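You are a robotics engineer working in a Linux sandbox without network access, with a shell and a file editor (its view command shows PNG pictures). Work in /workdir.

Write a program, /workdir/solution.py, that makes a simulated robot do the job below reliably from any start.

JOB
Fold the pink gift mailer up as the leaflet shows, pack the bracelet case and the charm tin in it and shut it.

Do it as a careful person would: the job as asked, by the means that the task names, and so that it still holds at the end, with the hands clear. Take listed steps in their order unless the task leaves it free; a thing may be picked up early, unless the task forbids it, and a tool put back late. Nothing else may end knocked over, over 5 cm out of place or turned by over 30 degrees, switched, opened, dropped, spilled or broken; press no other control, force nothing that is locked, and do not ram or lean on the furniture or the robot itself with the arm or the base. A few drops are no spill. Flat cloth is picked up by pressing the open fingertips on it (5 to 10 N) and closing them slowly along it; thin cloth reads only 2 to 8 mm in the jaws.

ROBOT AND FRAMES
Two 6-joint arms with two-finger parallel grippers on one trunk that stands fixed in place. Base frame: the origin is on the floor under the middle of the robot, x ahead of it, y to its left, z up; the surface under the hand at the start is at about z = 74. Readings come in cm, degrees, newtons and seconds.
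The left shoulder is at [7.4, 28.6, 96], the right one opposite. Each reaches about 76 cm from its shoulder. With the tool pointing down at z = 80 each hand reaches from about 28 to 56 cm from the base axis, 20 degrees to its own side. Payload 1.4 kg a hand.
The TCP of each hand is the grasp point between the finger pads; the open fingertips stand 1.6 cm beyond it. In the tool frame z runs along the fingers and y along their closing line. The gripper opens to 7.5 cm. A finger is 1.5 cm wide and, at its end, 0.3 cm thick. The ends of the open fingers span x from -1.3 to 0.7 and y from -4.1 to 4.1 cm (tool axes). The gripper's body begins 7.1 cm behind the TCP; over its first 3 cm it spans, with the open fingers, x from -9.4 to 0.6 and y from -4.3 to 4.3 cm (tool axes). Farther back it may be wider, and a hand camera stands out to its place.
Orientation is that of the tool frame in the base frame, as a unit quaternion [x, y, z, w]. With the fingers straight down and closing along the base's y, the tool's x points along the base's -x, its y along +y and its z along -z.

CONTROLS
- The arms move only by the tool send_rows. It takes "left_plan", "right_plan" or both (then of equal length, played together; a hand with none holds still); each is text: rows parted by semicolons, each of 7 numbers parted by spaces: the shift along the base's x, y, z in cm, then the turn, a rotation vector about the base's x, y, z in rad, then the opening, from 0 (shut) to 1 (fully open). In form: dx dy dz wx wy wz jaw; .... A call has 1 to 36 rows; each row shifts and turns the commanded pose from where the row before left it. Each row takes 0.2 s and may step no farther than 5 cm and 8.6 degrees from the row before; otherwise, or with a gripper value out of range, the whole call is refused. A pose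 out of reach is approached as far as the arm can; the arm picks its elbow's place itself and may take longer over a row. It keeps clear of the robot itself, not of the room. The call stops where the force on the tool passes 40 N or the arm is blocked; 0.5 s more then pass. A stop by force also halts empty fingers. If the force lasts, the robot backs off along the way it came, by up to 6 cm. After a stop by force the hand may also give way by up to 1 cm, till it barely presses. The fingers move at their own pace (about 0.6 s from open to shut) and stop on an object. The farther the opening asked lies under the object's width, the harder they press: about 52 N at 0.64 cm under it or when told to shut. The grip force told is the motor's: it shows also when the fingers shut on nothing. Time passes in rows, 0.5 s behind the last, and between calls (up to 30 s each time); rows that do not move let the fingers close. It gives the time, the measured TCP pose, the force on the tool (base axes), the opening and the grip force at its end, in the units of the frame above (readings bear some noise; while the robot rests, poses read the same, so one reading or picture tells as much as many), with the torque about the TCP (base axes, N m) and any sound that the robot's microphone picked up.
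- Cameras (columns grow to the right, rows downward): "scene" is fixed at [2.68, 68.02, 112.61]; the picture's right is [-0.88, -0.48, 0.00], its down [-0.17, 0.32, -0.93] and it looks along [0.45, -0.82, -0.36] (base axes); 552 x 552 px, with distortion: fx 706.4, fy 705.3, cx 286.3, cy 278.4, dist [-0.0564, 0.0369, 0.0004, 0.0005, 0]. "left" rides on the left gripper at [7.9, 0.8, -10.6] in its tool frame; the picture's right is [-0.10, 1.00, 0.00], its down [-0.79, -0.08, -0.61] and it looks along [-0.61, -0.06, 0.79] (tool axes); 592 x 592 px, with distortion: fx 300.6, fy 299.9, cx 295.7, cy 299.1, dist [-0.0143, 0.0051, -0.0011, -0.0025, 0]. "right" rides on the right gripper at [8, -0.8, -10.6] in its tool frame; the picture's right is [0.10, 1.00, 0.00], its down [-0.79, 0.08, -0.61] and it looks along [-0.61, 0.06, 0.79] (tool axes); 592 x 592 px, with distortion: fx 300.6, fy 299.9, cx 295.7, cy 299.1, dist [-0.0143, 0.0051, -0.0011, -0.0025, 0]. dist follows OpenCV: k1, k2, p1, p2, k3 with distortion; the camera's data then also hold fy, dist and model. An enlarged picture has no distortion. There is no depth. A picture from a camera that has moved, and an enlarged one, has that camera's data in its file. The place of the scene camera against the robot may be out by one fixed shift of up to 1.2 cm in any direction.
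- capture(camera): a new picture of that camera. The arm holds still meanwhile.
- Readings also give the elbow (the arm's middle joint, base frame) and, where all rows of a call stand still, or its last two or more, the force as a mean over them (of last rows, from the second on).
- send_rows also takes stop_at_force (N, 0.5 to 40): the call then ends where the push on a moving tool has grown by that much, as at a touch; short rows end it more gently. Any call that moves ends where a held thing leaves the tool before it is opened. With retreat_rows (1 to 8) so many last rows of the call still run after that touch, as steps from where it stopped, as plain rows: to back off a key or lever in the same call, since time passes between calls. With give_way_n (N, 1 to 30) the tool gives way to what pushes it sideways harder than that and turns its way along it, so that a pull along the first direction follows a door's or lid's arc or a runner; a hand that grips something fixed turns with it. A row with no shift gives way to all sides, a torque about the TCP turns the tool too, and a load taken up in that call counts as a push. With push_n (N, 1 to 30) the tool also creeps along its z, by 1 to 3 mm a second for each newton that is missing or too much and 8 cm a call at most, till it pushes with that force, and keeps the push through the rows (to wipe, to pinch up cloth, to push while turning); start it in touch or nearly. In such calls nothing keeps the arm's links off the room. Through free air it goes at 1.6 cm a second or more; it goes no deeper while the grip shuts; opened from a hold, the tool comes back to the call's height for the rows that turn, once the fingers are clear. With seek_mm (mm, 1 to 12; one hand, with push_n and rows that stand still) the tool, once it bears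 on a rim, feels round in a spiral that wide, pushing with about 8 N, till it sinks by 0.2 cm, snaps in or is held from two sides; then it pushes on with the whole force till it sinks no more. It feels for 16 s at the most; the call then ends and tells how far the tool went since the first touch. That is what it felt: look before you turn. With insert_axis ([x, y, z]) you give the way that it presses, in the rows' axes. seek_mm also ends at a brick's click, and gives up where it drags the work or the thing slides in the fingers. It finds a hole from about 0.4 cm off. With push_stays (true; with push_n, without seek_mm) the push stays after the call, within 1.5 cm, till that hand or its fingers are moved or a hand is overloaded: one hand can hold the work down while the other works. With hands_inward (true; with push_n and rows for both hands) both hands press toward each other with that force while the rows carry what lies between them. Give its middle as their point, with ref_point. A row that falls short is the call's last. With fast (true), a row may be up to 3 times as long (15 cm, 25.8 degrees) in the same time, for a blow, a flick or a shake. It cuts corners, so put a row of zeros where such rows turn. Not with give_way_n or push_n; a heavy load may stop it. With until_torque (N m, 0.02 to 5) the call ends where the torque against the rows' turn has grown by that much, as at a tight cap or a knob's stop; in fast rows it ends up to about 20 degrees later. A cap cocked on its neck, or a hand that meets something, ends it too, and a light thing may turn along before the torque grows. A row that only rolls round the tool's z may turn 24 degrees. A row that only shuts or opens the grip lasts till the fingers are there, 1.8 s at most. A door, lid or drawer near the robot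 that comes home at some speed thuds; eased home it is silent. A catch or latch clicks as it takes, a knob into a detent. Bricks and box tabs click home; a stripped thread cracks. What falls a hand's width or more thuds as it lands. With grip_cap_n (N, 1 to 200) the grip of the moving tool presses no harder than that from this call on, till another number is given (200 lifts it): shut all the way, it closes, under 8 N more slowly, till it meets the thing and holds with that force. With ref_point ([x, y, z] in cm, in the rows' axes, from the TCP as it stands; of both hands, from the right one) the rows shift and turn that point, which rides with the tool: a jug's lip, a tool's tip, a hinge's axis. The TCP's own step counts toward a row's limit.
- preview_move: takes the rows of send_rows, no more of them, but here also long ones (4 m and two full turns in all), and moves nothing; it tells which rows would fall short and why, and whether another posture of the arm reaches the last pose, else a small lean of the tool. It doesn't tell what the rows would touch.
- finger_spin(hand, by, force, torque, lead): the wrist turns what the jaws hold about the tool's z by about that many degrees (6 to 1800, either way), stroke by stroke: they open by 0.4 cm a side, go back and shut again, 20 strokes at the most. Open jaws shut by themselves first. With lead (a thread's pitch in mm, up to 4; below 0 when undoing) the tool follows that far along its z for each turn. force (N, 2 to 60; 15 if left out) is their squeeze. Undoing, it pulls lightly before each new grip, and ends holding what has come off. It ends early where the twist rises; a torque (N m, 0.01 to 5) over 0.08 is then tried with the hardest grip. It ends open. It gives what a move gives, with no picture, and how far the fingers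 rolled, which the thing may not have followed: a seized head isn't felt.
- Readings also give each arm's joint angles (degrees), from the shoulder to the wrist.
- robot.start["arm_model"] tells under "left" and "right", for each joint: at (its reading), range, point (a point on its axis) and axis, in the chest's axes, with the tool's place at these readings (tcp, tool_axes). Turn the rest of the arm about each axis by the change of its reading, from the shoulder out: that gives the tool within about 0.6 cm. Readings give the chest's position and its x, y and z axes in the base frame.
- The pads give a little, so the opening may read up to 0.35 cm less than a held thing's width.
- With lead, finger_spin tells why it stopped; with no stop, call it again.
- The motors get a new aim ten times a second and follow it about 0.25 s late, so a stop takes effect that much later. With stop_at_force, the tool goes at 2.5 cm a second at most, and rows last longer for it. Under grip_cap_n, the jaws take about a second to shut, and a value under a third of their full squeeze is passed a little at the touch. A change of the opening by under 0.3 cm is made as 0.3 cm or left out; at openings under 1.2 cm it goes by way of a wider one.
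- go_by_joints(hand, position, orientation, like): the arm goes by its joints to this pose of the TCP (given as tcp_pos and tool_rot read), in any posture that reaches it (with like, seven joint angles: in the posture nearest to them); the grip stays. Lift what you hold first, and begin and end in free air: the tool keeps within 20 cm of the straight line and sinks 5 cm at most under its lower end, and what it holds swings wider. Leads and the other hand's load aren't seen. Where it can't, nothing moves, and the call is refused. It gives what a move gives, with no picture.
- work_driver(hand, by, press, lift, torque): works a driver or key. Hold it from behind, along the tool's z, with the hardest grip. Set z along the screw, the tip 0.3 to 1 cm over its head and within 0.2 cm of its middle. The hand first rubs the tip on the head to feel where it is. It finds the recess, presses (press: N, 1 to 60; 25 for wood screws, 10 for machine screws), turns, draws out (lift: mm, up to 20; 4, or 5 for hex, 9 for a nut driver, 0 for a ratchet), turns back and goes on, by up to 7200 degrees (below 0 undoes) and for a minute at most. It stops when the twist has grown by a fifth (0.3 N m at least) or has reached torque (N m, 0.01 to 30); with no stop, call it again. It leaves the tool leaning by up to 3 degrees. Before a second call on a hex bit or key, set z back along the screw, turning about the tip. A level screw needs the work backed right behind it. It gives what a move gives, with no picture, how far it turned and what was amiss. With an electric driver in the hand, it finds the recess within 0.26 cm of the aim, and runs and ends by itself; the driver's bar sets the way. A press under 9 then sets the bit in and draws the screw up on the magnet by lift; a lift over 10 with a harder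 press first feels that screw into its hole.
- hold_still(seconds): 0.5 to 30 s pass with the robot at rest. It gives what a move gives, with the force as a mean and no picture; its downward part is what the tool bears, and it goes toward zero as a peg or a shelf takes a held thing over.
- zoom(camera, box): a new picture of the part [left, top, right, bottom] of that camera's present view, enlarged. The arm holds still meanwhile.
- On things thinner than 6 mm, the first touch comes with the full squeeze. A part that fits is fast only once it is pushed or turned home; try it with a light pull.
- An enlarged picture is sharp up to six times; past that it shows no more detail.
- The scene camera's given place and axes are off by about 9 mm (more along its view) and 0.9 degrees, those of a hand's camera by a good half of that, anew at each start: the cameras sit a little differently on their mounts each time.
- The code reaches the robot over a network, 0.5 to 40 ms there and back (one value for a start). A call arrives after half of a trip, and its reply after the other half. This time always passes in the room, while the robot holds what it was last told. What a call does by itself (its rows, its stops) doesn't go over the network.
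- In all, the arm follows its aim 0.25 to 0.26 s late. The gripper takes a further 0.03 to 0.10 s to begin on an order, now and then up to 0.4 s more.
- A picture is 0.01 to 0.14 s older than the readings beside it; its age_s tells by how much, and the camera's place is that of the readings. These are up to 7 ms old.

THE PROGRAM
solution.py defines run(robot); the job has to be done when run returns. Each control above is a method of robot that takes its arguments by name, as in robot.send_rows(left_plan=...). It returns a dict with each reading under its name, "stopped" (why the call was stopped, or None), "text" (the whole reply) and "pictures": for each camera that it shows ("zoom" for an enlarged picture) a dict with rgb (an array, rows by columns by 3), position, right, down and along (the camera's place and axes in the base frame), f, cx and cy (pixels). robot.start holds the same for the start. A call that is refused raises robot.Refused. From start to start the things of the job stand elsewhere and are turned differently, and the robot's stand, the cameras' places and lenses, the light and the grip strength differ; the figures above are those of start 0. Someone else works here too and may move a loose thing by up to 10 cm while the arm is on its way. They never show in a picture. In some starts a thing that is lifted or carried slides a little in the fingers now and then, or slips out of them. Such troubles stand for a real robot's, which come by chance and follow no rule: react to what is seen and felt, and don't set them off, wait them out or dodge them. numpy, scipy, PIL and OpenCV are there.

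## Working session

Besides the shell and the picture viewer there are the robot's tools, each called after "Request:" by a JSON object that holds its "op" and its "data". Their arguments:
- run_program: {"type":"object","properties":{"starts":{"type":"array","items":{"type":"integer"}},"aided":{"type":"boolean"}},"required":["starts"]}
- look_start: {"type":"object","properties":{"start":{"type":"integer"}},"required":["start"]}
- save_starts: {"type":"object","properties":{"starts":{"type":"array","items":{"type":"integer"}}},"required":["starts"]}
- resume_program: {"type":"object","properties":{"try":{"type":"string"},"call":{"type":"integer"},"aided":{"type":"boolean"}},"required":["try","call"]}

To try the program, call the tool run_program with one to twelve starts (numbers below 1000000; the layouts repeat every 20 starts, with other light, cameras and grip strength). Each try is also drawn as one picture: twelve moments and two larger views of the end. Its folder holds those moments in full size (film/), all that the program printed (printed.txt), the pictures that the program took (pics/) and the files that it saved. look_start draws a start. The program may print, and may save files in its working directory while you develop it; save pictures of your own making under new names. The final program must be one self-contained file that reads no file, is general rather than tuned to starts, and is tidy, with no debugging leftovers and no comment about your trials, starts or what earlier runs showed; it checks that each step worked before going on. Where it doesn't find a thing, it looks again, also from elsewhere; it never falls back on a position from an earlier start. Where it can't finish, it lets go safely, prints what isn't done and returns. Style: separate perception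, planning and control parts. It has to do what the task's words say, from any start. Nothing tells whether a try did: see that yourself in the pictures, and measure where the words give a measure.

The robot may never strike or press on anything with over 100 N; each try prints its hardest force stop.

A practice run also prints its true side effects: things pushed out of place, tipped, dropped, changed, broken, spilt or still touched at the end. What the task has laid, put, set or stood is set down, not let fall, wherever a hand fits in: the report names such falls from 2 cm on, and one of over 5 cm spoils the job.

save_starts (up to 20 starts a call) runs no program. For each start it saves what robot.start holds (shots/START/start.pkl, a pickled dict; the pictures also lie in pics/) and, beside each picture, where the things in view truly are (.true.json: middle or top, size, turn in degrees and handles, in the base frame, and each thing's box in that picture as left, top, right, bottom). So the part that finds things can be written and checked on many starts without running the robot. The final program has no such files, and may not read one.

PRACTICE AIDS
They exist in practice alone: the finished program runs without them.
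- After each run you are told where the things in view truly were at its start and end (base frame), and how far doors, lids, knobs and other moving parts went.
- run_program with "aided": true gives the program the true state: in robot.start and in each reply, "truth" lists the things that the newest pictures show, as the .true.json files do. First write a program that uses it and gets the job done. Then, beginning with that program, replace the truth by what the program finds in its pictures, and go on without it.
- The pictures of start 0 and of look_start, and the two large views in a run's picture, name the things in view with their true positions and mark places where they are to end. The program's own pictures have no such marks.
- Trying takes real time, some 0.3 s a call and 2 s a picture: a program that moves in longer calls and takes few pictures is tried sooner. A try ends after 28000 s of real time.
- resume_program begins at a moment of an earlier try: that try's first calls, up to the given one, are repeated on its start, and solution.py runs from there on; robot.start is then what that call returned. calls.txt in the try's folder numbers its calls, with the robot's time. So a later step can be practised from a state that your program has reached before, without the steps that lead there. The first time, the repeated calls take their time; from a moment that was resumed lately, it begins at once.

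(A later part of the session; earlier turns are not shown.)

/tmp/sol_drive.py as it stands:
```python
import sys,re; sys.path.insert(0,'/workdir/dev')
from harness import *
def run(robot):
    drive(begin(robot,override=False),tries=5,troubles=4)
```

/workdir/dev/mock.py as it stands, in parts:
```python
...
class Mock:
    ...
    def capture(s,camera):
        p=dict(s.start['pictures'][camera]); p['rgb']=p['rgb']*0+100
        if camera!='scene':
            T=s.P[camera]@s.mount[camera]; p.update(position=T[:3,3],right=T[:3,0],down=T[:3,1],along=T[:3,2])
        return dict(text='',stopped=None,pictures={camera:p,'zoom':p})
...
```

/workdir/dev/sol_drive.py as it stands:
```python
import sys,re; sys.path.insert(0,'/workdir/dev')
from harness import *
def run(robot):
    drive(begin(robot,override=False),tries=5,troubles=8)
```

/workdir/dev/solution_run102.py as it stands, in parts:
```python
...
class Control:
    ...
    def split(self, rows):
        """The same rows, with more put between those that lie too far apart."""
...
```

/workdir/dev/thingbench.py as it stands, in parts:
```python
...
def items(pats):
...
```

```bash
cd /workdir; cat dev/harness.py | sed -n 1,200p | cut -c1-200; grep hold_still runs/103_start419/calls.txt | awk '{printf "%s ",$1}'; echo; grep -n go_by runs/103_start419/calls.txt | tr '\n' ';'; ls runs/103_start419/pics | tail -20 | tr '\n' ' '
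```

```text
import sys, glob, pickle, os, time, traceback
import numpy as np
np.set_printoptions(precision=2, suppress=True, linewidth=200)
for f in sorted(glob.glob('/workdir/src/*.py')): exec(compile(open(f).read(), f, 'exec'), globals())
TN={'left side':'far side','right side':'near side','left front ear':'far front ear','right front ear':'near front ear','left back ear':'far back ear','right back ear':'near back ear','front wall':'fr
SH={'far side':'fS','near side':'nS','far front ear':'fFE','near front ear':'nFE','far back ear':'fBE','near back ear':'nBE','front':'F','roll':'R','inner':'I','back':'B','lid':'L','flap':'Fl','far wi
LOG=None
def log(*a):
    global LOG
    if LOG is None: LOG=open('log.txt','w')
    print(*a,file=LOG,flush=True)
class Spy:
    """Wraps the robot: counts calls, keeps the truth, logs sounds."""
    def __init__(s,r): s.r=r; s.start=r.start; s.Refused=r.Refused; s.n=0; s.T={}; s.fresh=set(); s.note(r.start); s.t=0
    def note(s,o):
        s.fresh=set()
        for t in o.get('truth',[]):
            n=t['name'].replace('pink gift mailer ',''); n=TN.get(n,n); s.T[n]=t; s.fresh.add(n)
        s.t=o.get('t',getattr(s,'t',0))
    def __getattr__(s,k):
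        f=getattr(s.r,k)
        def g(**kw):
            o=f(**kw); s.n+=1; s.note(o)
            if o.get('stopped'): log('  STOP',s.n,o['stopped'][:90],o['left_force'],o['right_force'])
            for l in o['text'].split('\n'):
                if any(w in l for w in ('sound','short','heard','click','reach','thud')): log('  TEXT',s.n,l[:260])
            return o
        return g
    def ang(s): return {h:s.T[h]['now'] for h in HINGES if h in s.T}
    def box(s):
        m=s.T['pink gift mailer']; return np.array(m['centre']),(m['yaw']%360)-180
    def line(s,only=None):
        if 'pink gift mailer' not in s.T: return ''
        c,y=s.box(); b='box %.1f %.1f %.1f y%.0f t%.0f | '%(*c,y,s.T['pink gift mailer']['tilt']); k=np.r_[c,y/4,s.T['pink gift mailer']['tilt']/4]
        if np.abs(k-s.__dict__.get('lastbox',0)).max()<0.15: b='| '
        else: s.lastbox=k
        return b+' '.join('%s=%.0f%s'%(SH[h],a,'' if h in s.fresh else '?') for h,a in s.ang().items() if abs(a-s.__dict__.setdefault('seen',{}).get(h,0))>0.9 and not s.seen.update({h:a}))
REC=[]
def show(c,tag,*hands):
    out=''
    REC.append(dict(tag=tag,reading={k:v for k,v in c.reading.items() if k not in('pictures','truth','text')},aimed=dict(c.aimed))); pickle.dump((REC,c.arms),open('rec.pkl','wb'))
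    for h in hands:
        B=invert(c.estimate.floor); st=c.station[h]; p=carry(B@c.pose(h),st.ref); a=carry(B,st.point); out+=' %s%s lag%s F%s'%(h[0],(p+(0,0,0.15)).round(1),(p-a).round(1),(B[:3,:3]@c.force(h)).round(0
    log('#%d %s'%(c.robot.n,tag),out,c.robot.line())
def checkpoint(obj,c,name):
    """Saves the program's state at the present call, for resume_program."""
    r=c.robot; c.robot=None
    try: pickle.dump(dict(obj=obj,n=r.n,T=r.T),open(f'ck_{name}.pkl','wb'))
    finally: c.robot=r
    log('CHECKPOINT',name,'call',r.n)
def restore(robot,path):
    d=pickle.load(open(path,'rb')); r=Spy(robot); r.n=d['n']; r.T={**d['T'],**r.T}; o=d['obj']; c=getattr(o,'control',o); c.robot=r
    if not hasattr(c,'station'): c.station={h:Station(c.estimate.correction(h,c.aimed[h])@c.sent[h],c.jaw[h]*7.5) for h in HANDS}
    return o,r
def tool(at,heading,lean=0,toward=0,ref=TIP):
    R=turn(vec(-sin(toward),cos(toward),0),lean)@turn(EZ,heading)@FINGERS_DOWN
    return frame(R,np.asarray(at,float)-R@ref)
def M(c,at,heading,lean=0,toward=0,ref=TIP,jaw=None,push=(0,0,0)):
    """Station given in mailer axes, z from the table."""
    x,y,_,_,_,yaw=c.estimate.mean[c.estimate.POSE]
    return Station(frame(turn(EZ,yaw),(x,y,TABLE))@tool(at,heading,lean,toward,ref),jaw,turn(EZ,yaw)@np.array(push,float),ref)
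def sync(c):
    cen,yaw=c.robot.box(); e=c.estimate; e.mean[54:56]=cen[:2]; e.mean[59]=yaw
def both(c,step=3.0,rest=0,**kw):
    opts={k:kw.pop(k) for k in list(kw) if k not in HANDS}
    paths={h:c.rows(h,ps,step) for h,ps in kw.items()}
    return c.play({h:p+p[-1:]*rest for h,p in paths.items()},**opts)
def job_from(robot,path):
    o,r=restore(robot,path)
    if isinstance(o,Control):
        j=Job.__new__(Job); j.control=o; j.estimate=o.estimate; o=j
    return o,o.control,r
def sync(c):
    r=c.robot; cen,yaw=r.box(); e=c.estimate; e.mean[54:56]=cen[:2]
    if abs(wrap(e.mean[59]-yaw))>0.7: e.mean[59]=yaw
    for h,a in r.ang().items(): e.mean[e.index(h)]=a

TRACK=[]
_play=Control.play
def _spy_play(self,paths,*a,**kw):
    last={h:self.aimed[h] for h in paths}
    sl=self.__dict__.setdefault('dev_slack',{h:np.zeros(6) for h in HANDS})
    for h,p in paths.items():
        for st,q in p: sl[h]=np.clip(sl[h]+(q-last[h])/0.6,-1,1); last[h]=q
    _play(self,paths,**kw)
    who=traceback.extract_stack()[-3].name
    for h in paths: TRACK.append((h,who,self.aimed[h],sl[h].copy(),self.joints(h),self.arms[h].gravity(self.joints(h)),self.force(h)))
    pickle.dump(TRACK,open('track.pkl','wb'))
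Control.play=_spy_play

def overlay(e,p,scale=1):
    im=cv2.resize(p.rgb[...,::-1],None,fx=scale,fy=scale,interpolation=cv2.INTER_CUBIC).copy(); o=Outline(p,e.camera(p),e.frames())
    for q,op in zip(o.pixels,o.open): cv2.circle(im,tuple(np.round(((q+0.5)*scale-0.5)*16).astype(int).tolist()),14,(0,255,0) if op else (255,255,0),-1,cv2.LINE_AA,4)
    return im
def sheet(ims,cols,out='/tmp/a.png',size=None):
    ims=[cv2.resize(i,size,interpolation=cv2.INTER_AREA) if size else i for i in ims]
    while len(ims)%cols: ims.append(np.zeros_like(ims[0]))
    cv2.imwrite(out,np.vstack([np.hstack(ims[i:i+cols]) for i in range(0,len(ims),cols)]))
def sync(c):
    r=c.robot; cen,yaw=r.box(); e=c.estimate; e.mean[48:50]=cen[:2]
    if abs(wrap(e.mean[50]-yaw))>0.7: e.mean[50]=yaw
    for h,a in r.ang().items(): e.mean[e.index(h)]=a

# ---------------- generic dev hooks
CFG=dict(override=True,mock=False,n=0)
def where():
    fr=[f for f in traceback.extract_stack() if '/src/' in f.filename and 'control' not in f.filename and f.name!='<lambda>']
    return '%s:%d'%(fr[-1].name,fr[-1].lineno) if fr else ''
def _logged_play(self,paths,*a,**kw):
    try: _play(self,paths,*a,**kw)
    finally:
        if not CFG['mock']:
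            out=''; B=invert(self.estimate.floor)
            for h in paths:
                st=self.station[h]; p=carry(B@self.pose(h),st.ref); a=carry(B,st.point)
                if 'lift_edge' in where(): out+=' r%.1f/%.1f'%tuple(np.degrees(np.arcsin(q[2,1])) for q in (st.pose,self.pose(h)))
                if 'press_tabs' in where() and h=='right': out+=' e%.1f/%.1f'%tuple(np.degrees(np.arcsin(q[2,:3]@unit(vec(-1.02,-0.35,-1)))) for q in (st.pose,self.pose(h)))
                out+=' %s%s lag%s F%s'%(h[0],(p+(0,0,0.15)).round(1),(p-a).round(1),(B[:3,:3]@self.force(h)).round(0))+(' w%.2f g%.0f'%(self.opening(h),self.reading[h+'_grasp_force']) if 0.1<self.open
            log('  #%d %s'%(self.robot.n,where()),re.sub(r'\[ +','[',re.sub(r' +',' ',out)),self.robot.line())
Control.play=_logged_play
_track=Estimate.track; _fit_pose=Estimate.fit_pose; _note=Mover.note_things
def _dev_track(e,pictures,changed):
    r=CFG['job'].control.robot
    if CFG['mock']:
        for h in changed:
            a=e.angles[h]
            if a==90 and h in ('back','lid') or changed[h][0]>30 and a>60: continue
            e.expect(h,{'inner':9,'back':8,'lid':3}.get(h, a if a>60 and 'ear' not in h else 92 if 'ear' in h else 13 if changed[h][1]<50 else 80 if 'side' in h else 93 if 'wing' in h else 65),1)
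        return True
    pre=(e.mean.copy(),e.cov.copy()); ok=_track(e,pictures,changed); CFG['n']+=1
    for p in pictures: p.__dict__.pop('contrast',None)
    pickle.dump(dict(pre=pre,arms=e.arms,pictures=pictures,changed=changed,T=dict(r.T),fresh=set(r.fresh),where=where(),post=e.mean.copy()),open('look_%03d.pkl'%r.n,'wb'))
    s='LOOK #%d %s %s'%(r.n,pictures[0].hand,'ok' if ok else 'FAILED')
    if 'pink gift mailer' in r.T:
        cen,yaw=r.box(); s+=' pose%s err%s'%(e.mean[e.POSE].round(1),(e.mean[e.POSE]-np.r_[cen[:2],yaw]).round(1))
        for h,a in r.ang().items():
            d=e.angles[h]-a
            if h in changed or abs(d)>2.5: s+=' %s=%.0f(%+.1f%s)'%(SH[h],a,d,'' if h in r.fresh else '?')
            if CFG['override'] and abs(d)>4 and h in r.fresh: e.expect(h,a,1); s+='!!'
    else: s+=' pose%s '%e.mean[e.POSE].round(1)+' '.join('%s=%.0f'%(SH[h],e.angles[h]) for h in changed)
    log(s); return ok
Estimate.track=_dev_track
_shows=Estimate.shows
def _dev_shows(e,pictures,angles):
    if CFG['mock']: return True
    r=CFG['job'].control.robot; pre=(e.mean.copy(),e.cov.copy()); ok=_shows(e,pictures,angles)
    for p in pictures: p.__dict__.pop('contrast',None)
    pickle.dump(dict(pre=pre,arms=e.arms,pictures=pictures,changed={},angles=angles,T=dict(r.T),fresh=set(r.fresh),where=where(),post=e.mean.copy()),open('shut_%03d.pkl'%r.n,'wb'))
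    log('LOOK #%d SHOWS %s'%(r.n,ok),' '.join('%s=%.0f'%(SH[h],a) for h,a in r.ang().items() if h in angles)); return ok
Estimate.shows=_dev_shows
def _dev_note(j,pictures,things):
    r=j.control.robot
    if CFG['mock']:
        for th in things:
            if th not in j.sightings and th.name in r.T: j.sightings[th]=(vec(*r.T[th.name]['centre'][:2]),r.T[th.name]['yaw'])
        return things
    seen=_note(j,pictures,things); views=j.estimate.views(pictures)
    for p in pictures: p.__dict__.pop('contrast',None)
    pickle.dump(dict(views=views,names=[t.name for t in things],T=dict(r.T),where=where()),open('thing_%03d.pkl'%r.n,'wb'))
    for th in things:
        s='THING #%d %s %s'%(r.n,th.name,j.sightings[th][0].round(1) if th in seen else 'NOT SEEN')
        if th in seen and th.name in r.T: t=r.T[th.name]; s+=' err%s %.0f tilt%s'%((j.sightings[th][0]-t['centre'][:2]).round(1),wrap(j.sightings[th][1]-t['yaw'],180),t['tilt'])
        log(s)
    return seen
Mover.note_things=_dev_note
def save_job(j,name):
    c=j.control; r=c.robot; c.robot=None; S=j.sightings; j.sightings={t.name:v for t,v in S.items()}; rd=c.reading; c.reading={k:v for k,v in rd.items() if k not in('pictures','truth')}
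    try: pickle.dump(dict(obj=j,n=r.n,T=r.T),open('ck_%03d.pkl'%r.n,'wb'))
    finally: c.robot=r; j.sightings=S; c.reading=rd
def load_job(robot,path):
    d=pickle.load(open(path,'rb')); r=Spy(robot); r.n=d['n']; r.T={**d['T'],**r.T}; j=d['obj']; j.control.robot=r
    j.sightings={t:j.sightings[t.name] for t in THINGS if t.name in j.sightings}
    for k,v in dict(overloads=0,adrift=set()).items(): j.control.__dict__.setdefault(k,v)
    j.control.__dict__.setdefault('clicked',j.__dict__.get('locked',False))
    for k,v in dict(passed=set(),seated=j.control.clicked,unsure={},hoped={},pressed=False,fixed=set(TRAY) if j.__dict__.get('locked') else set(),lost=False,surveys=1,tries=Counter(),calibrated=True).
    if j.__dict__.get('closed'): j.fixed|=set(COVER)
    return j
def begin(robot,ck=None,**cfg):
    j=load_job(robot,ck) if ck else Job(Spy(robot))
    CFG.update(job=j,mock=type(robot).__name__=='Mock',**cfg)
    if CFG['mock']: mock_perception(j)
    return j
def mock_perception(j):
    r=j.control.robot
    def fit_pose(e,pictures,wanted=None):
        if j.room is None: cen,yaw=r.box(); e.place((*cen[:2],yaw),1,1)
        return True
    Estimate.fit_pose=fit_pose
    class R(Room):
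        def see_table(s,views): pass
        def __init__(s,views,card,things):
            import __main__; i=__main__.START; s.y=np.arange(-68,68,0.25); E=EDGES[i]; s.edge=E; s.stands=np.where(s.y>-2,E+34.8,np.where(s.y>-36,E+36.5,86))
    globals()['Room']=R; globals()['save_job']=lambda *a:None
    Packer.holds=lambda s,t:True
    _press=Folder.__dict__.get('_press',Folder.press_front); Folder._press=_press
    def press(s,*a): _press(s,*a); s.control.clicked=True
    Folder.press_front=press
EDGES=[22,30.75,17,16,25,19,23,20,22,20,17,15.5,28.5,14.75,21,24,20,21,24,30.75]
class Halt(BaseException): pass
_next=Job.next_step; _back=Mover.back_off
162 220 300 328 347 368 387 408 475 500 529 556 583 640 671 704 736 768 800 832 866 898 930 
1:1 0.8 s go_by_joints;2:2 1.5 s go_by_joints;187:187 331.8 s go_by_joints;189:189 333.3 s go_by_joints;442:442 816.6 s go_by_joints;462:462 852.4 s go_by_joints;836_right.json 836_right.png 838_right.json 838_right.png 869_right.json 869_right.png 871_right.json 871_right.png 901_right.json 901_right.png 903_right.json 903_right.png 936_right.json 936_right.png 938_right.json 938_right.png 969_right.json 969_right.png 971_right.json 971_right.png 
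```

View /workdir/runs/103_start419/film.png

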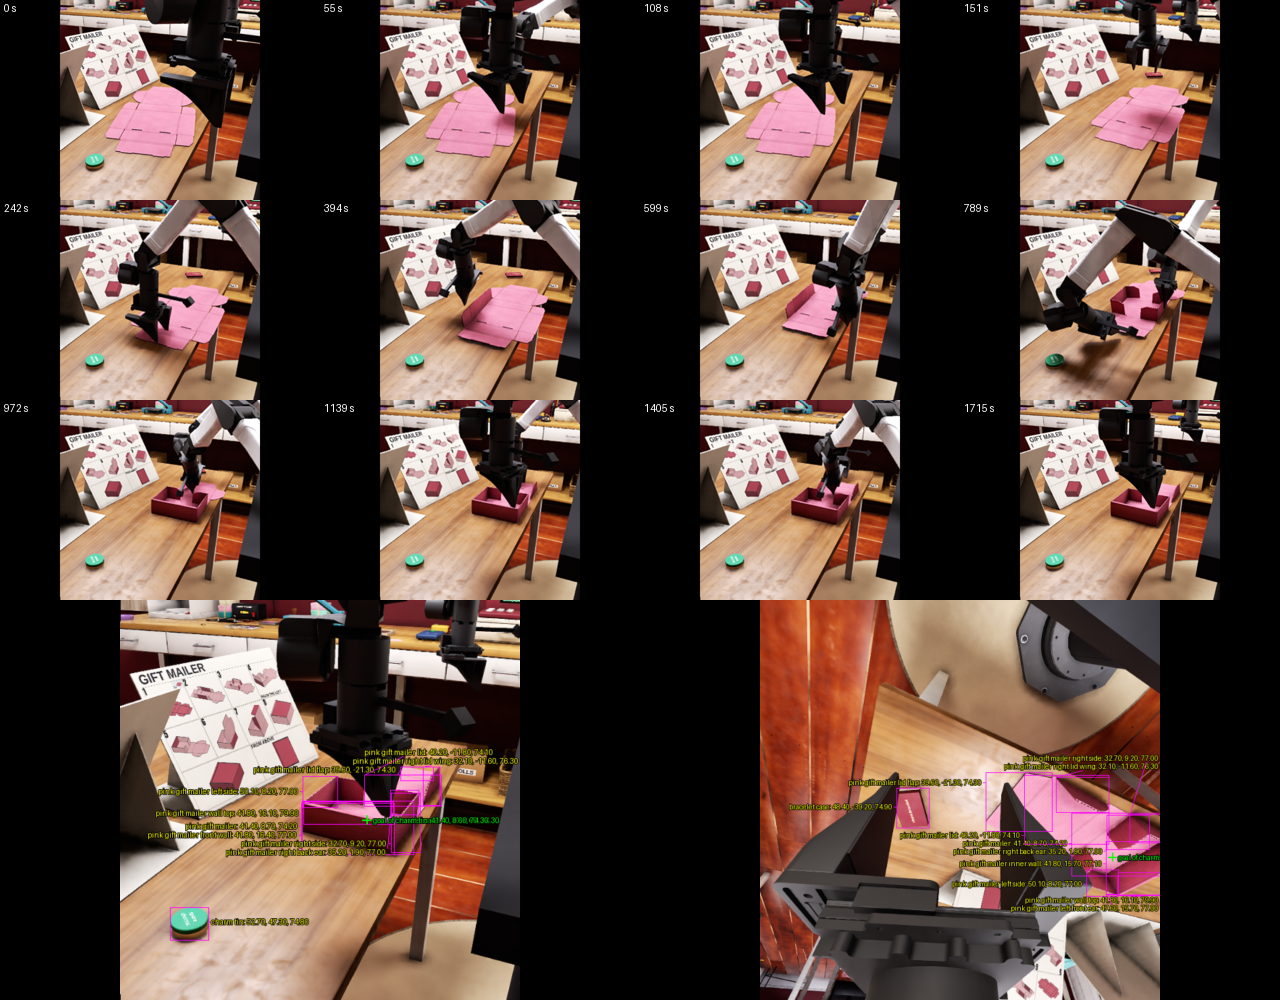

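```bash
cd /workdir; cp dev/sol_drive.py solution.py; sed -n 200,240p dev/harness.py | cut -c1-220; cat dev/sol_res.py; cat dev/res.txt
```

```text
_next=Job.next_step; _back=Mover.back_off
def _dev_next(j):
    step=_next(j)
    if step is None: log('DONE #%d t=%.0f'%(j.control.robot.n,j.control.robot.t)); return None
    save_job(j,''); log('STEP #%d %s  t=%.0f'%(j.control.robot.n,step[0],j.control.robot.t),j.pose.round(1))
    if CFG.get('until') and CFG['until'] in step[0]: raise Halt
    if j.tries[step[0]]>=CFG['tries']: log('GIVE UP',step[0]); raise Halt
    return step
def _dev_back(j):
    t=sys.exc_info()[1]; log('TROUBLE #%d'%j.control.robot.n,str(t)[:110],' > '.join('%s:%d'%(f.name,f.lineno) for f in traceback.extract_tb(t.__traceback__) if '/src/' in f.filename))
    CFG['troubles']-=1
    if CFG['troubles']<0: raise Halt
    _back(j)
Job.next_step=_dev_next; Mover.back_off=_dev_back
def drive(j,until=None,tries=4,troubles=2):
    CFG.update(until=until,tries=tries,troubles=troubles)
    try: log('LEFT',j.work()); j.park(*HANDS)
    except Halt: pass
import sys,re,glob; sys.path.insert(0,'/workdir/dev')
from harness import *
def run(robot):
    cfg=eval(open('/workdir/dev/res.txt').read())
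    n=int(re.search(r'start(\d+)',os.getcwd()).group(1))
    j=begin(robot,cfg['ck'][n],override=False)
    exec(cfg.get('pre',''),globals()|{'j':j})
    drive(j,until=cfg['until'],tries=cfg.get('tries',5),troubles=cfg.get('troubles',2))
{'ck': {151: '/workdir/runs/085_start151/ck_1018.pkl', 152: '/workdir/runs/085_start152/ck_739.pkl', 153: '/workdir/runs/085_start153/ck_894.pkl', 154: '/workdir/runs/085_start154/ck_849.pkl', 155: '/workdir/runs/085_start155/ck_806.pkl', 156: '/workdir/runs/085_start156/ck_814.pkl', 157: '/workdir/runs/085_start157/ck_837.pkl', 159: '/workdir/runs/085_start159/ck_767.pkl', 201: '/workdir/runs/091_start201/ck_697.pkl', 202: '/workdir/runs/091_start202/ck_902.pkl', 207: '/workdir/runs/091_start207/ck_816.pkl', 210: '/workdir/runs/091_start210/ck_997.pkl', 211: '/workdir/runs/091_start211/ck_1011.pkl', 212: '/workdir/runs/091_start212/ck_679.pkl', 213: '/workdir/runs/091_start213/ck_928.pkl', 214: '/workdir/runs/091_start214/ck_821.pkl'}, 'until': None, 'tries': 4, 'troubles': 2}
```

Request:
{"op": "run_program", "data": {"starts": [419], "aided": true}}

```text
start 419: the program ran to its end; ended at 1637 s after 888 calls; force stops 0; side effects: none; picture: runs/104_start419/film.png
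truly, at the start (base frame, cm): pink gift mailer middle [47.6, 19.2, 74.1], turned -166.0 degrees; bracelet case middle [48.6, -23.4, 74.9], turned -150.0 degrees; pink gift mailer inside top [47.6, 19.1, 74.3], turned -166.0 degrees; charm tin middle [52.7, 47.3, 74.8], turned 142.0 degrees; pink gift mailer inner wall middle [43.5, 35.6, 74.1], turned to -0.0 degrees (shut 90.0, open 0.0); pink gift mailer right front ear middle [33.9, 26.4, 74.1], turned to -0.0 degrees (shut 90.0, open 0.0); pink gift mailer wall top middle [44.3, 32.5, 74.1], turned to -0.0 degrees (shut 90.0, open 0.0); pink gift mailer front wall middle [45.0, 29.4, 74.1], turned to -0.0 degrees (shut 90.0, open 0.0); pink gift mailer right lid wing middle [42.5, -3.5, 74.1], turned to 0.0 degrees (shut 90.0, open 0.0); pink gift mailer lid flap middle [54.8, -10.0, 74.1], turned to 0.0 degrees (shut 90.0, open 0.0)
truly, at the end (base frame, cm): pink gift mailer middle [39.8, 5.7, 74.1], turned 180.0 degrees; pink gift mailer inside top [39.8, 5.6, 74.3], turned 180.0 degrees; pink gift mailer wall top middle [39.8, 13.1, 79.9], turned to 88.2 degrees (shut 90.0, open 0.0); pink gift mailer front wall middle [39.8, 13.4, 77.0], turned to 89.5 degrees (shut 90.0, open 0.0); pink gift mailer inner wall middle [39.8, 12.7, 77.1], turned to 91.1 degrees (shut 90.0, open 0.0); pink gift mailer lid flap middle [39.8, 12.3, 77.3], turned to 87.2 degrees (shut 90.0, open 0.0); pink gift mailer right side middle [31.1, 5.8, 77.0], turned to 89.3 degrees (shut 90.0, open 0.0); pink gift mailer right lid wing middle [31.7, 5.4, 77.6], turned to 94.3 degrees (shut 90.0, open 0.0); pink gift mailer lid middle [39.8, 5.0, 79.8], turned to 92.7 degrees (shut 90.0, open 0.0); pink gift mailer right back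 ear middle [34.0, -1.6, 77.0], turned to 89.5 degrees (shut 90.0, open 0.0); pink gift mailer left lid wing middle [47.8, 5.3, 77.6], turned to 94.1 degrees (shut 90.0, open 0.0); pink gift mailer back wall middle [39.7, -2.0, 77.0], turned to 87.8 degrees (shut 90.0, open 0.0); pink gift mailer left side middle [48.4, 5.7, 77.0], turned to 89.3 degrees (shut 90.0, open 0.0); pink gift mailer left back ear middle [45.5, -1.6, 77.0], turned to 89.5 degrees (shut 90.0, open 0.0)
truly, parts that move: pink gift mailer inner wall turns from 90 (shut) to 0 (open) degrees: -0 at the start, -0.3 to 122.9 on the way, 91.1 at the end; pink gift mailer right front ear turns from 90 (shut) to 0 (open) degrees: -0 at the start, -0.9 to 158.6 on the way, 89.6 at the end; pink gift mailer wall top turns from 90 (shut) to 0 (open) degrees: -0 at the start, -0 to 90.4 on the way, 88.2 at the end; pink gift mailer front wall turns from 90 (shut) to 0 (open) degrees: -0 at the start, -0.2 to 90.5 on the way, 89.5 at the end; pink gift mailer right lid wing turns from 90 (shut) to 0 (open) degrees: 0 at the start, 0 to 159.5 on the way, 94.3 at the end; pink gift mailer lid flap turns from 90 (shut) to 0 (open) degrees: 0 at the start, 0 to 115.7 on the way, 87.2 at the end; pink gift mailer right side turns from 90 (shut) to 0 (open) degrees: -0 at the start, -0 to 134.7 on the way, 89.3 at the end; pink gift mailer left front ear turns from 90 (shut) to 0 (open) degrees: -0 at the start, -3.6 to 159 on the way, 89.6 at the end
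```

```bash
cd /workdir; cp dev/solution_run102.py solution.py; grep "^STEP" runs/104_start419/log.txt | cut -c1-90 | tail -9; awk '/STEP.*fold the flap/{f=1} f{print} /LOOK/{if(f)exit}' runs/104_start419/log.txt | cut -c1-170 | head -40; sed -n 600,675p runs/103_start419/calls.txt | awk '{printf "%s:%s ",$1,substr($4,1,4)}'; ls runs/103_start419/pics/*.png | sed 's/.*\///' | tail -30 | tr '\n' ' '
```

```text
STEP #504 fold the far back ear  t=935 [42.2  6.8 -1. ]
STEP #524 fold the far wing  t=982 [42.1  7.  -1.4]
STEP #578 fold the near wing  t=1092 [42.2  7.2 -1.1]
STEP #603 fold the near wing  t=1149 [42.3  7.6  0.6]
STEP #657 fold the flap  t=1254 [42.3  7.9  1.3]
STEP #718 pack the bracelet case  t=1369 [42.4  8.2  1.4]
STEP #784 pack the charm tin  t=1458 [39.1  6.1 -1.2]
STEP #812 shut the lid  t=1501 [39.1  6.2 -1. ]
STEP #864 press the lid home  t=1603 [40.1  6.1  0.2]
STEP #657 fold the flap  t=1254 [42.3  7.9  1.3]
  #658 come_over:122  r[-0.1 -25.7 9.2] lag[-0.1 0.1 0.3] F[-8. -2. 0.] | 
  #659 lift_edge:304  r-2.0/-1.7 r[-0. -25.8 2.3] lag[-0. -0. 0.6] F[0. 0. 2.] | 
  #660 lift_edge:305  r-2.0/-1.6 r[0.1 -25.9 1.7] lag[0.1 -0.1 0.6] F[-0. -1. 2.] | 
  #661 lift_edge:305  r-2.0/-1.6 r[0.2 -25.8 1.3] lag[0.2 -0. 0.5] F[-2. 0. 2.] | 
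  #662 lift_edge:305  r-2.0/-1.6 r[0.2 -25.8 1. ] lag[0.2 0. 0.5] F[-1. 0. 2.] | 
  #663 lift_edge:305  r-2.0/-1.6 r[0.2 -25.8 0.8] lag[0.2 0. 0.6] F[-0. 0. 2.] | 
  #664 lift_edge:305  r-2.0/-1.6 r[0.2 -25.9 0.5] lag[0.2 -0.1 0.6] F[0. -1. 2.] | 
  #665 lift_edge:305  r-2.0/-1.6 r[0.2 -25.9 0.3] lag[0.2 -0.1 0.7] F[3. 0. 6.] | 
  #666 lift_edge:305  r-2.0/-1.5 r[0.1 -25.8 0.2] lag[0.1 -0. 0.9] F[-4. -2. 13.] | 
  #667 lift_edge:305  r-2.0/-1.9 r[0.1 -25.9 0.1] lag[0.1 -0.1 -0.3] F[0. 1. 22.] | 
  #668 lift_edge:305  r-2.0/-1.9 r[0.1 -25.9 0. ] lag[0.1 -0.1 -0.2] F[3. -0. 23.] | 
  #669 lift_edge:305  r-2.0/-1.9 r[0. -25.9 -0. ] lag[0. -0.1 -0.2] F[1. -0. 25.] | 
  #670 squeeze:298  r[0. -25.8 -0. ] lag[0. 0. -0.2] F[1. -0. 25.] w5.70 g0 | nBE=93
  #671 squeeze:298  r[0.1 -25.9 -0. ] lag[0.1 -0.1 -0.2] F[2. 2. 24.] w5.72 g1 box 41.9 7.8 74.2 y1 t0 | 
  #672 squeeze:298  r[0.1 -26. -0. ] lag[0.1 -0.2 -0.1] F[0. 3. 26.] w5.70 g6 | 
  #673 squeeze:298  r[-0. -26.4 -0.1] lag[-0. -0.6 -0.1] F[1. 1. 27.] w6.37 g16 | 
  #674 squeeze:298  r[-0. -26.4 -0.1] lag[-0. -0.6 -0.2] F[2. 2. 25.] w6.37 g15 | Fl=2
  #675 lift_edge:325  r-5.6/-5.2 r[0.1 -26.1 -0. ] lag[0.1 -0.3 -0.1] F[-1. -2. 28.] w6.32 g12 | Fl=12
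  #676 lift_edge:325  r-14.7/-14.7 r[0.1 -26. -0. ] lag[0.1 -0.2 -0.1] F[3. -1. 25.] w6.10 g10 | Fl=23
  #677 lift_edge:325  r-21.6/-22.4 r[0.1 -26.3 -0.2] lag[0.1 -0.5 -0.3] F[-1. -3. 21.] w5.21 g6 | Fl=30
  #679 lift_edge:328  r-10.0/-10.6 r[0.3 -26.1 3.3] lag[0.3 -0.3 -0. ] F[1. 1. -4.] box 42.1 8.1 74.1 y1 t0 | Fl=10 fW=94
  #680 rise:117  r[0.6 -25.9 8.7] lag[0.6 -0.1 -0.2] F[0. 1. -2.] | 
  #681 picture_from:198  r[0.4 -24.7 3. ] lag[0.4 -0.7 0. ] F[6. 1. 1.] | 
  #683 picture_from:198  r[0.7 -24.2 3.3] lag[-0.3 -0.2 0.3] F[-7. -2. -1.] | 
LOOK #684 right ok pose[42.5  8.2  1.4] err[0.4 0.1 0.4] Fl=10(+4.7)
600:send 601:send 602:send 603:send 604:send 605:send 606:send 607:send 608:send 609:send 610:send 611:send 612:send 613:capt 614:send 615:capt 616:send 617:send 618:send 619:send 620:send 621:send 622:send 623:send 624:send 625:send 626:send 627:send 628:send 629:send 630:send 631:send 632:send 633:send 634:send 635:send 636:send 637:send 638:send 639:send 640:hold 641:send 642:send 643:send 644:send 645:send 646:capt 647:send 648:capt 649:send 650:send 651:send 652:send 653:send 654:send 655:send 656:send 657:send 658:send 659:send 660:send 661:send 662:send 663:send 664:send 665:send 666:send 667:send 668:send 669:send 670:send 671:hold 672:send 673:send 674:send 675:send 533_right.png 535_right.png 558_right.png 560_right.png 590_right.png 592_right.png 616_right.png 618_right.png 646_right.png 648_right.png 671_right.png 673_right.png 705_right.png 707_right.png 737_right.png 739_right.png 770_right.png 772_right.png 803_right.png 805_right.png 836_right.png 838_right.png 869_right.png 871_right.png 901_right.png 903_right.png 936_right.png 938_right.png 969_right.png 971_right.png 
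```

```bash
cd /workdir; cat > solution.py <<'E'
import numpy as np, cv2
def run(robot):
    s=robot.start
    print({k:v for k,v in s.items() if k.startswith('right_')})
    o=robot.capture(camera='right'); cv2.imwrite('/tmp/r_right.png',o['pictures']['right']['rgb'][...,::-1])
    for t in o['truth']:
        if any(w in t['name'] for w in ('flap','lid')) or t['name']=='pink gift mailer': print(t['name'],t['centre'],t.get('now'),t.get('yaw'),t.get('tilt'))
    o=robot.capture(camera='scene'); cv2.imwrite('/tmp/r_scene.png',o['pictures']['scene']['rgb'][...,::-1])
E
```

```text
(no output)
```

Request:
{"op": "resume_program", "data": {"try": "103_start419", "call": 639, "aided": true}}

```text
start 419: the program ran to its end; ended at 1193 s after 2 calls; force stops 1, the hardest at 40 N; side effects: gift mailer lid is still touched; picture: runs/105_start419/film.png
truly, at the start (base frame, cm): pink gift mailer middle [47.6, 19.2, 74.1], turned -166.0 degrees; bracelet case middle [48.6, -23.4, 74.9], turned -150.0 degrees; pink gift mailer inside top [47.6, 19.1, 74.3], turned -166.0 degrees; charm tin middle [52.7, 47.3, 74.8], turned 142.0 degrees; pink gift mailer inner wall middle [43.5, 35.6, 74.1], turned to -0.0 degrees (shut 90.0, open 0.0); pink gift mailer right front ear middle [33.9, 26.4, 74.1], turned to -0.0 degrees (shut 90.0, open 0.0); pink gift mailer wall top middle [44.3, 32.5, 74.1], turned to -0.0 degrees (shut 90.0, open 0.0); pink gift mailer front wall middle [45.0, 29.4, 74.1], turned to -0.0 degrees (shut 90.0, open 0.0); pink gift mailer right lid wing middle [42.5, -3.5, 74.1], turned to 0.0 degrees (shut 90.0, open 0.0); pink gift mailer lid flap middle [54.8, -10.0, 74.1], turned to 0.0 degrees (shut 90.0, open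 0.0)
truly, at the end (base frame, cm): pink gift mailer middle [42.1, 6.5, 74.2], turned 179.0 degrees; bracelet case middle [48.4, -39.2, 74.9], turned -150.0 degrees; pink gift mailer inside top [42.1, 6.3, 74.3], turned 179.0 degrees; charm tin middle [52.7, 47.3, 74.8], turned 142.0 degrees; pink gift mailer lid middle [41.7, -14.0, 74.1], turned to 0.1 degrees (shut 90.0, open 0.0); pink gift mailer back wall middle [41.9, -4.0, 74.1], turned to -0.1 degrees (shut 90.0, open 0.0); pink gift mailer lid flap middle [41.6, -23.6, 74.3], turned to 3.2 degrees (shut 90.0, open 0.0); pink gift mailer left lid wing middle [49.7, -14.5, 76.3], turned to 95.7 degrees (shut 90.0, open 0.0); pink gift mailer right lid wing middle [33.7, -14.2, 76.3], turned to 93.1 degrees (shut 90.0, open 0.0); pink gift mailer left back ear middle [47.7, -1.0, 77.0], turned to 88.8 degrees (shut 90.0, open 0.0); pink gift mailer right back ear middle [36.2, -0.5, 77.0], turned to 94.0 degrees (shut 90.0, open 0.0); pink gift mailer left side middle [50.8, 6.3, 77.0], turned to 89.1 degrees (shut 90.0, open 0.0); pink gift mailer right side middle [33.4, 6.6, 77.0], turned to 89.1 degrees (shut 90.0, open 0.0); pink gift mailer inner wall middle [42.2, 13.5, 77.1], turned to 90.4 degrees (shut 90.0, open 0.0); pink gift mailer wall top middle [42.2, 13.8, 79.9], turned to 88.9 degrees (shut 90.0, open 0.0); pink gift mailer front wall middle [42.2, 14.2, 77.0], turned to 89.5 degrees (shut 90.0, open 0.0)
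truly, parts that move: pink gift mailer inner wall turns from 90 (shut) to 0 (open) degrees: -0 at the start, -0.9 to 122.3 on the way, 90.4 at the end; pink gift mailer right front ear turns from 90 (shut) to 0 (open) degrees: -0 at the start, -6.6 to 159.8 on the way, 89.6 at the end; pink gift mailer wall top turns from 90 (shut) to 0 (open) degrees: -0 at the start, -0 to 90.5 on the way, 88.9 at the end; pink gift mailer front wall turns from 90 (shut) to 0 (open) degrees: -0 at the start, -0.2 to 90.9 on the way, 89.5 at the end; pink gift mailer right lid wing turns from 90 (shut) to 0 (open) degrees: 0 at the start, 0 to 156.7 on the way, 93.1 at the end; pink gift mailer lid flap turns from 90 (shut) to 0 (open) degrees: 0 at the start, 0 to 12 on the way, 3.2 at the end; pink gift mailer right side turns from 90 (shut) to 0 (open) degrees: -0 at the start, -1 to 138 on the way, 89.1 at the end; pink gift mailer left front ear turns from 90 (shut) to 0 (open) degrees: -0 at the start, -3.5 to 161.1 on the way, 89.6 at the end
{'right_tcp_pos': [41.65, -20.42, 79.0], 'right_tool_rot': [0.009, 0.972, 0.234, -0.027], 'right_force': [1.2, 0.9, 0.9], 'right_ft_torque': [0.06, 0.07, -0.05], 'right_grip_width': 0.0, 'right_grasp_force': 0.1, 'right_joint angles': [2.8, 43.6, 0.0, 94.3, 43.7, 62.8, 3.5], 'right_elbow': [26.19, -28.99, 115.09]}
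pink gift mailer [42.1, 6.5, 74.2] None 179.0 0
pink gift mailer lid [41.7, -14.0, 74.1] 0.1 None None
pink gift mailer lid flap [41.6, -23.6, 74.3] 3.2 None None
pink gift mailer left lid wing [49.7, -14.5, 76.3] 95.7 None None
pink gift mailer right lid wing [33.7, -14.2, 76.3] 93.1 None None
```

```bash
cd /workdir; cp dev/solution_run102.py solution.py; python3 - <<'E'
import glob,re,collections
D=collections.defaultdict(list); W=[]
for f in sorted(glob.glob('runs/*/log.txt')):
    n=int(f.split('/')[1][:3])
    if n<75: continue
    L=open(f).read().split('\n'); lift=False; pend=None
    for i,l in enumerate(L):
        if 'lift_edge' in l and l.startswith('  #'): lift=True
        if l.startswith('LOOK') and 'pose' in l:
            vals=re.findall(r'(\w+)=(-?\d+)\(([+-][\d.]+)',l)
            if lift:
                lift=False
                c=[v for v in vals if int(v[1])<30 and v[0] in('fS','nS','fW','nW','Fl','I')]
                if c:
                    h,a,e=c[0]; pend=[h,int(a),float(e),None]; D[h].append(pend)
            elif pend and pend[0]!='I':
                for v in vals:
                    if v[0]==pend[0]: pend[3]=int(v[1]); pend=None; break
        if 'roll_front' in l and ' g' in l and ' l[' in l and 'w' in l: last=l
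        if 'work_wall_down' in l and 'roll_front' in L[i-1]: W.append(float(re.search(r' w([\d.]+)',last).group(1)))
for h,v in D.items():
    import numpy as np
    a=np.array([x[1] for x in v]); e=np.array([x[2] for x in v])
    print(h,len(v),'true',np.percentile(a,[0,10,50,90,100]),'err',np.percentile(e,[0,10,50,90,100]).round(1),'low:',sorted([(x[1],x[2],x[3]) for x in v if x[1]<8]))
print(len(W),sorted(W)[:8],sorted(W)[-4:])
E
```

```text
I 84 true [-1.   4.   7.5 15.  16. ] err [-10.2  -5.9  -0.2   3.    7.9] low: [(-1, -0.4, None), (1, -2.8, None), (1, -0.0, None), (2, 2.0, None), (2, 2.1, None), (3, 2.8, None), (3, 5.3, None), (4, -1.0, None), (4, 0.8, None), (4, 2.3, None), (4, 4.0, None), (5, -3.6, None), (5, -2.6, None), (5, 0.3, None), (5, 0.3, None), (5, 0.4, None), (5, 1.0, None), (5, 1.2, None), (5, 1.7, None), (5, 1.8, None), (5, 2.5, None), (5, 2.7, None), (5, 2.9, None), (5, 3.0, None), (5, 3.0, None), (5, 3.1, None), (5, 3.2, None), (5, 4.1, None), (6, -5.7, None), (6, 0.3, None), (6, 0.8, None), (6, 1.3, None), (6, 2.6, None), (7, -3.2, None), (7, -0.9, None), (7, 0.9, None), (7, 1.2, None), (7, 1.3, None), (7, 1.3, None), (7, 1.6, None), (7, 2.5, None), (7, 2.9, None)]
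fS 45 true [ 7.   9.4 11.  14.6 15. ] err [-15.2  -1.7  -0.6   1.7   4.7] low: [(7, -1.4, 80)]
nS 46 true [ 1.  9. 11. 15. 15.] err [-2.8 -1.6  0.5  3.1  3.6] low: [(1, -0.2, None), (1, 0.1, None), (5, -0.1, None)]
fW 54 true [ 0.  11.3 14.  15.  16. ] err [-6.9 -2.4 -0.6  1.5  8.3] low: [(0, -1.3, None), (2, -1.1, None), (6, -6.9, None)]
nW 56 true [ 0. 10. 14. 15. 20.] err [-12.2  -3.6  -0.    1.4   4.2] low: [(0, -1.3, None), (0, -1.0, None), (0, -0.8, None), (2, -2.2, None)]
Fl 52 true [ 9. 11. 14. 15. 20.] err [-12.1   0.9   2.1   3.8   5.8] low: []
59 [0.22, 0.81, 0.81, 0.82, 0.82, 0.83, 0.83, 0.83] [0.97, 0.99, 1.0, 1.04]
```

```bash
cd /workdir; python3 - <<'E'
import glob,re
for f in sorted(glob.glob('runs/*/log.txt')):
    n=int(f.split('/')[1][:3])
    if n<75: continue
    L=open(f).read().split('\n'); I=None; k=0
    for i,l in enumerate(L):
        for m in re.finditer(r' I=(-?\d+)',l): I=int(m.group(1))
        if l.startswith('STEP') and 'roll the front' in l: k+=1; I0=I; at=i
        if 'roll_front' in l and ' g' in l and ' l[' in l and 'w' in l: last=l
        if 'work_wall_down' in l and 'roll_front' in L[i-1]:
            w=float(re.search(r' w([\d.]+)',last).group(1))
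            if w<0.5 or (I0 is not None and I0<5) or k>1: print(f,k,'I0',I0,'w',w,'line',at)
E
```

```text
runs/075_start132/log.txt 2 I0 69 w 0.82 line 322
runs/075_start132/log.txt 4 I0 73 w 0.82 line 441
runs/077_start151/log.txt 3 I0 73 w 0.22 line 690
runs/085_start157/log.txt 1 I0 3 w 0.88 line 447
runs/091_start202/log.txt 1 I0 4 w 0.85 line 394
runs/098_start224/log.txt 1 I0 4 w 0.94 line 392
```

```bash
cd /workdir; sed -n 690,760p runs/077_start151/log.txt | cut -c1-150 | grep -v "work_wall_down" | head -40; grep -n "^STEP\|^LOOK\|^TROUBLE" runs/077_start151/log.txt | awk -F: '$1>500 && $1<900' | cut -c1-200
```

```text
LOOK #743 right ok pose[36.9 12.5 -0.9] err[-0.2  0.1 -0.9] F=22(-4.6) R=44(-32.5) I=73(-3.3) fBE=93(+0.1) nFE=87(-4.7) nBE=89(+0.1)
STEP #743 roll the front wall and lock its tabs  t=1228 [36.9 12.5 -0.9]
  #744 come_over:120  l[-0.1 21.7 10.8] lag[-0.1 0.2 -0.1] F[-6. -5. 1.] | 
  #745 come_over:120  r[-9.5 -2.3 10.6] lag[-0.2 -0.5 -0.3] F[4. 7. -1.] w4.00 g0 | 
  #746 roll_front:413  r[-9.5 -2.2 1.7] lag[-0.2 -0.4 0.1] F[0. 1. 1.] w4.00 g0 | 
  #747 roll_front:414  r[-8.7 -1.9 1.4] lag[-0. -0.1 0.1] F[-2. -2. 2.] w0.22 g51 box 37.3 12.4 74.2 y-1 t0 | nS=89
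  #748 roll_front:415  r[-8.9 -2.2 1. ] lag[-0.2 -0.4 -0.3] F[-2. -3. 22.] w0.22 g51 | 
  #749 roll_front:417  l[-0.3 21.3 2.5] lag[-0.3 -0.2 0.5] F[-0. 0. 2.] | 
  #750 roll_front:418  l[-0.4 18.1 1.4] lag[-0.4 0.1 -0.2] F[4. 4. -4.] | 
  #751 roll_front:419  l[-0.4 8.7 9.4] lag[-0.4 0.1 -0.2] F[6. 3. -4.] w3.00 g0 | 
  #752 roll_front:421  l[-0.2 6.1 9.2] lag[-0.2 -0.1 -0.2] F[5. 2. -2.] w3.29 g0 | F=25
  #753 roll_front:421  l[-0.1 4.8 8.7] lag[-0.1 -0.1 0.1] F[-3. 0. 4.] w4.92 g0 | F=24 R=48 I=86 fFE=88
  #754 roll_front:421  l[-0.1 4.5 7.3] lag[-0.1 0.2 -0.2] F[-0. 0. 2.] w5.51 g0 | F=15 R=53 I=98 fFE=87
  #755 roll_front:426  l[-0.1 4.7 5.9] lag[-0.1 0.4 -0.6] F[1. 0. -0.] w5.18 g0 | F=11 R=56 I=104
  #756 roll_front:426  l[-0.1 4.7 4.9] lag[-0.1 0.5 -0.6] F[3. 1. -0.] w4.88 g0 | F=9 R=57 I=107
  #757 roll_front:426  l[-0.1 4.9 3.7] lag[-0.1 0.6 -0.5] F[5. -1. -1.] w4.88 g0 | F=4 R=58 I=112 fFE=86
  #758 roll_front:426  l[-0.1 5.2 2.8] lag[-0.1 0.6 -0.3] F[3. 0. -1.] w4.03 g0 | F=6 R=60
  #759 roll_front:426  l[0. 6.4 2.6] lag[0. 0.8 -0. ] F[-4. 0. 2.] w2.92 g0 | F=8 R=57 I=105 fS=83
  #760 roll_front:426  l[-0. 7.2 2.4] lag[-0. 1. -0.] F[1. 0. 2.] w2.33 g0 | I=103
  #761 roll_front:427  l[0. 7.5 2.5] lag[0. 0.2 0.2] F[-5. 3. 3.] w1.44 g0 | F=19 R=60 fFE=92 nFE=92
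  #762 roll_front:428  l[0. 7.5 1.9] lag[0. 0.2 0.1] F[-1. 1. 3.] w0.22 g0 | R=62 I=108
  #763 roll_front:437  r[-8.7 -1.8 1.4] lag[-0.1 0. -0.1] F[-2. -2. -1.] w0.22 g51 | 
  #764 roll_front:438  r[-8.7 -1.8 1.5] lag[-0.1 0. -0. ] F[-0. -1. -1.] w3.00 g0 | nS=84 nFE=91
  #765 roll_front:439  r[-8.4 -1.3 8.9] lag[0.3 0.5 -0.1] F[-0. 0. -3.] w3.00 g0 | 
  #787 wall_stays:443  l[0.1 7.2 1.9] lag[0.1 -0.1 -0.1] F[-0. -0. -2.] w2.41 g0 box 38.0 13.4 74.2 y-3 t0 | R=61 I=110 fS=82 fFE=91 nS=81 nFE=91
  #788 wall_stays:444  l[0.1 7.3 1.9] lag[0.1 -0. -0.1] F[2. -1. -2.] w0.11 g0 | R=44 I=73 fFE=83 nFE=88
  #790 rise:115  r[-5. 0.3 14.1] lag[0.4 0.4 0.2] F[-0. 0. -3.] | 
  #791 park:128  r[-6.9 -50.5 17.8] lag[0.1 0.2 -0.2] F[0. 0. -3.] | 
  #793 let_go:140  l[0.1 7.2 1.9] lag[0.1 -0.1 -0.1] F[0. -0. -1.] w4.00 g0 box 38.0 13.8 74.2 y-2 t0 | F=14 R=42
  #794 rise:115  l[0.4 7. 10.7] lag[0.4 -0.3 -0.2] F[1. 1. -2.] w4.00 g0 | F=19 I=71
  #795 come_over:120  l[-0.1 7.3 10.8] lag[-0.1 -0.3 -0.1] F[5. -3. -1.] | 
  #796 press_front:486  l[-0.3 7.5 7.8] lag[-0.3 -0.1 0.2] F[0. -0. 2.] | 
  #797 press_front:487  l[-0.1 7.4 7.5] lag[-0.1 -0.2 0.2] F[-0. -0. 2.] | 
  #798 press_front:487  l[-0.1 7.5 7.1] lag[-0.1 -0.1 0.2] F[-0. 0. 2.] | 
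  #799 press_front:487  l[-0.1 7.4 6.8] lag[-0.1 -0.2 0.2] F[0. -1. 3.] | 
  #800 press_front:487  l[-0.2 7.5 6.5] lag[-0.2 -0.1 0.2] F[-0. -1. 3.] | 
  #801 press_front:487  l[-0.2 7.5 6.3] lag[-0.2 -0.1 0.2] F[0. -0. 2.] | 
  #802 press_front:487  l[-0.2 7.5 5.9] lag[-0.2 -0.1 0.2] F[-1. 1. 3.] | 
  #803 press_front:487  l[-0.1 7.4 5.6] lag[-0.1 -0.2 0.2] F[-0. -0. 2.] | 
  #804 press_front:487  l[-0.2 7.5 5.3] lag[-0.2 -0.1 0.2] F[-2. -0. 2.] | 
520:LOOK #568 left ok pose[36.1 11.   1.3] err[-0.3 -0.1  0.3] fFE=83(+1.5) fBE=94(+0.3) nFE=86(-0.4) nBE=90(+2.3)
613:TROUBLE #664 the left hand finds nothing to press on guarded:160 > fold_front:124 > press_front:487 > bear_down:275 > feel_down:271
620:LOOK #672 SHOWS False F=22 R=44 I=73 fS=84 fFE=82 nS=83 nFE=82
621:LOOK #672 left ok pose[37.4  4.1  3. ] err[-0.1 -0.3  0. ] F=22(-0.4) R=44(+17.7) I=73(-21.3) fBE=94(+0.5) nBE=89(+1.8)
625:LOOK #677 right ok pose[37.3  4.4  1.8] err[-0.2 -0.  -1.2] R=44(+19.5) I=73(-19.1) fBE=94(+0.6) nBE=89(-0.4)
626:STEP #677 roll the front wall and lock its tabs  t=1118 [37.3  4.4  1.8]
660:LOOK #712 left ok pose[36.7 12.3 -0.1] err[-0.5 -0.1 -0.1] F=26(-3.9) R=44(+19.3) I=72(-15.8) fFE=82(+3.7) fBE=93(-0.3) nFE=82(-2.2) nBE=89(+0.5)
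675:TROUBLE #725 a move was cut short: stopped in row 2 (left hand): the force on the tool passed its limit at 42 N (the readin guarded:160 > fold_front:122 > roll_front:426 > move:209 > play:202
685:LOOK #738 SHOWS False F=22 R=44 I=73 fS=84 fFE=83 nS=83 nFE=87
686:LOOK #738 left ok pose[37.2 12.4 -1.2] err[ 0.1  0.  -1.2] F=22(-4.7) R=44(-32.6) I=73(-3.4) fFE=83(+2.5) fBE=93(-1.6) nFE=87(-6.4) nBE=89(-1.3)
690:LOOK #743 right ok pose[36.9 12.5 -0.9] err[-0.2  0.1 -0.9] F=22(-4.6) R=44(-32.5) I=73(-3.3) fBE=93(+0.1) nFE=87(-4.7) nBE=89(+0.1)
691:STEP #743 roll the front wall and lock its tabs  t=1228 [36.9 12.5 -0.9]
756:TROUBLE #807 the left hand finds nothing to press on guarded:160 > fold_front:124 > press_front:487 > bear_down:275 > feel_down:271
763:LOOK #815 SHOWS False F=19 R=42 I=71 fS=82 fFE=83 nS=80 nFE=87
764:LOOK #815 left ok pose[37.9 13.1 -2.1] err[-0.1 -0.7 -0.1] F=19(+9.8) R=42(-39.6) I=71(+20.2) fBE=93(+3.7) nFE=87(-4.7) nBE=89(+4.4)
768:LOOK #820 right FAILED pose[37.9 13.1 -2.1] err[-0.1 -0.7 -0.1] F=19(+9.8) R=42(-39.6) I=71(+20.2) fBE=93(+3.7) nFE=87(-4.7) nBE=89(+4.4)
771:LOOK #824 right ok pose[37.9 13.7 -2.6] err[-0.1 -0.1 -0.6] F=19(+5.9) R=42(-35.3) I=71(+31.7) fBE=93(-0.3) nFE=87(-3.2) nBE=89(+0.3)
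772:STEP #824 roll the front wall and lock its tabs  t=1364 [37.9 13.7 -2.6]
791:TROUBLE #841 a move was cut short: stopped in row 5 (left hand): the force on the tool passed its limit at 44 N (the readin guarded:160 > fold_front:122 > roll_front:432 > move:209 > play:202
802:LOOK #855 SHOWS False F=45 R=18 I=73 fS=84 fFE=83 nS=83 nFE=87
803:LOOK #855 left ok pose[38.3 13.1 -4.5] err[ 0.  -0.4 -0.5] F=45(-15.3) R=18(+39.7) I=73(-65.1) fBE=93(+1.7) nFE=87(-3.4) nBE=89(+2.3)
807:LOOK #860 right ok pose[38.3 13.6 -5.1] err[-0.   0.1 -1.1] F=45(-15.3) R=18(+39.7) I=73(-65.1) fBE=93(-0.6) nBE=89(-0.3)
808:STEP #860 roll the front wall and lock its tabs  t=1430 [38.3 13.6 -5.1]
839:LOOK #892 left ok pose[37.1 11.4 -0.5] err[-0.  -0.2 -0.5] F=43(-13.0) R=18(+39.7) I=73(-64.9) fBE=93(+0.6) nBE=89(-0.4)
863:TROUBLE #915 the inner wall does not come up to the front wall guarded:160 > fold_front:122 > roll_front:436
```

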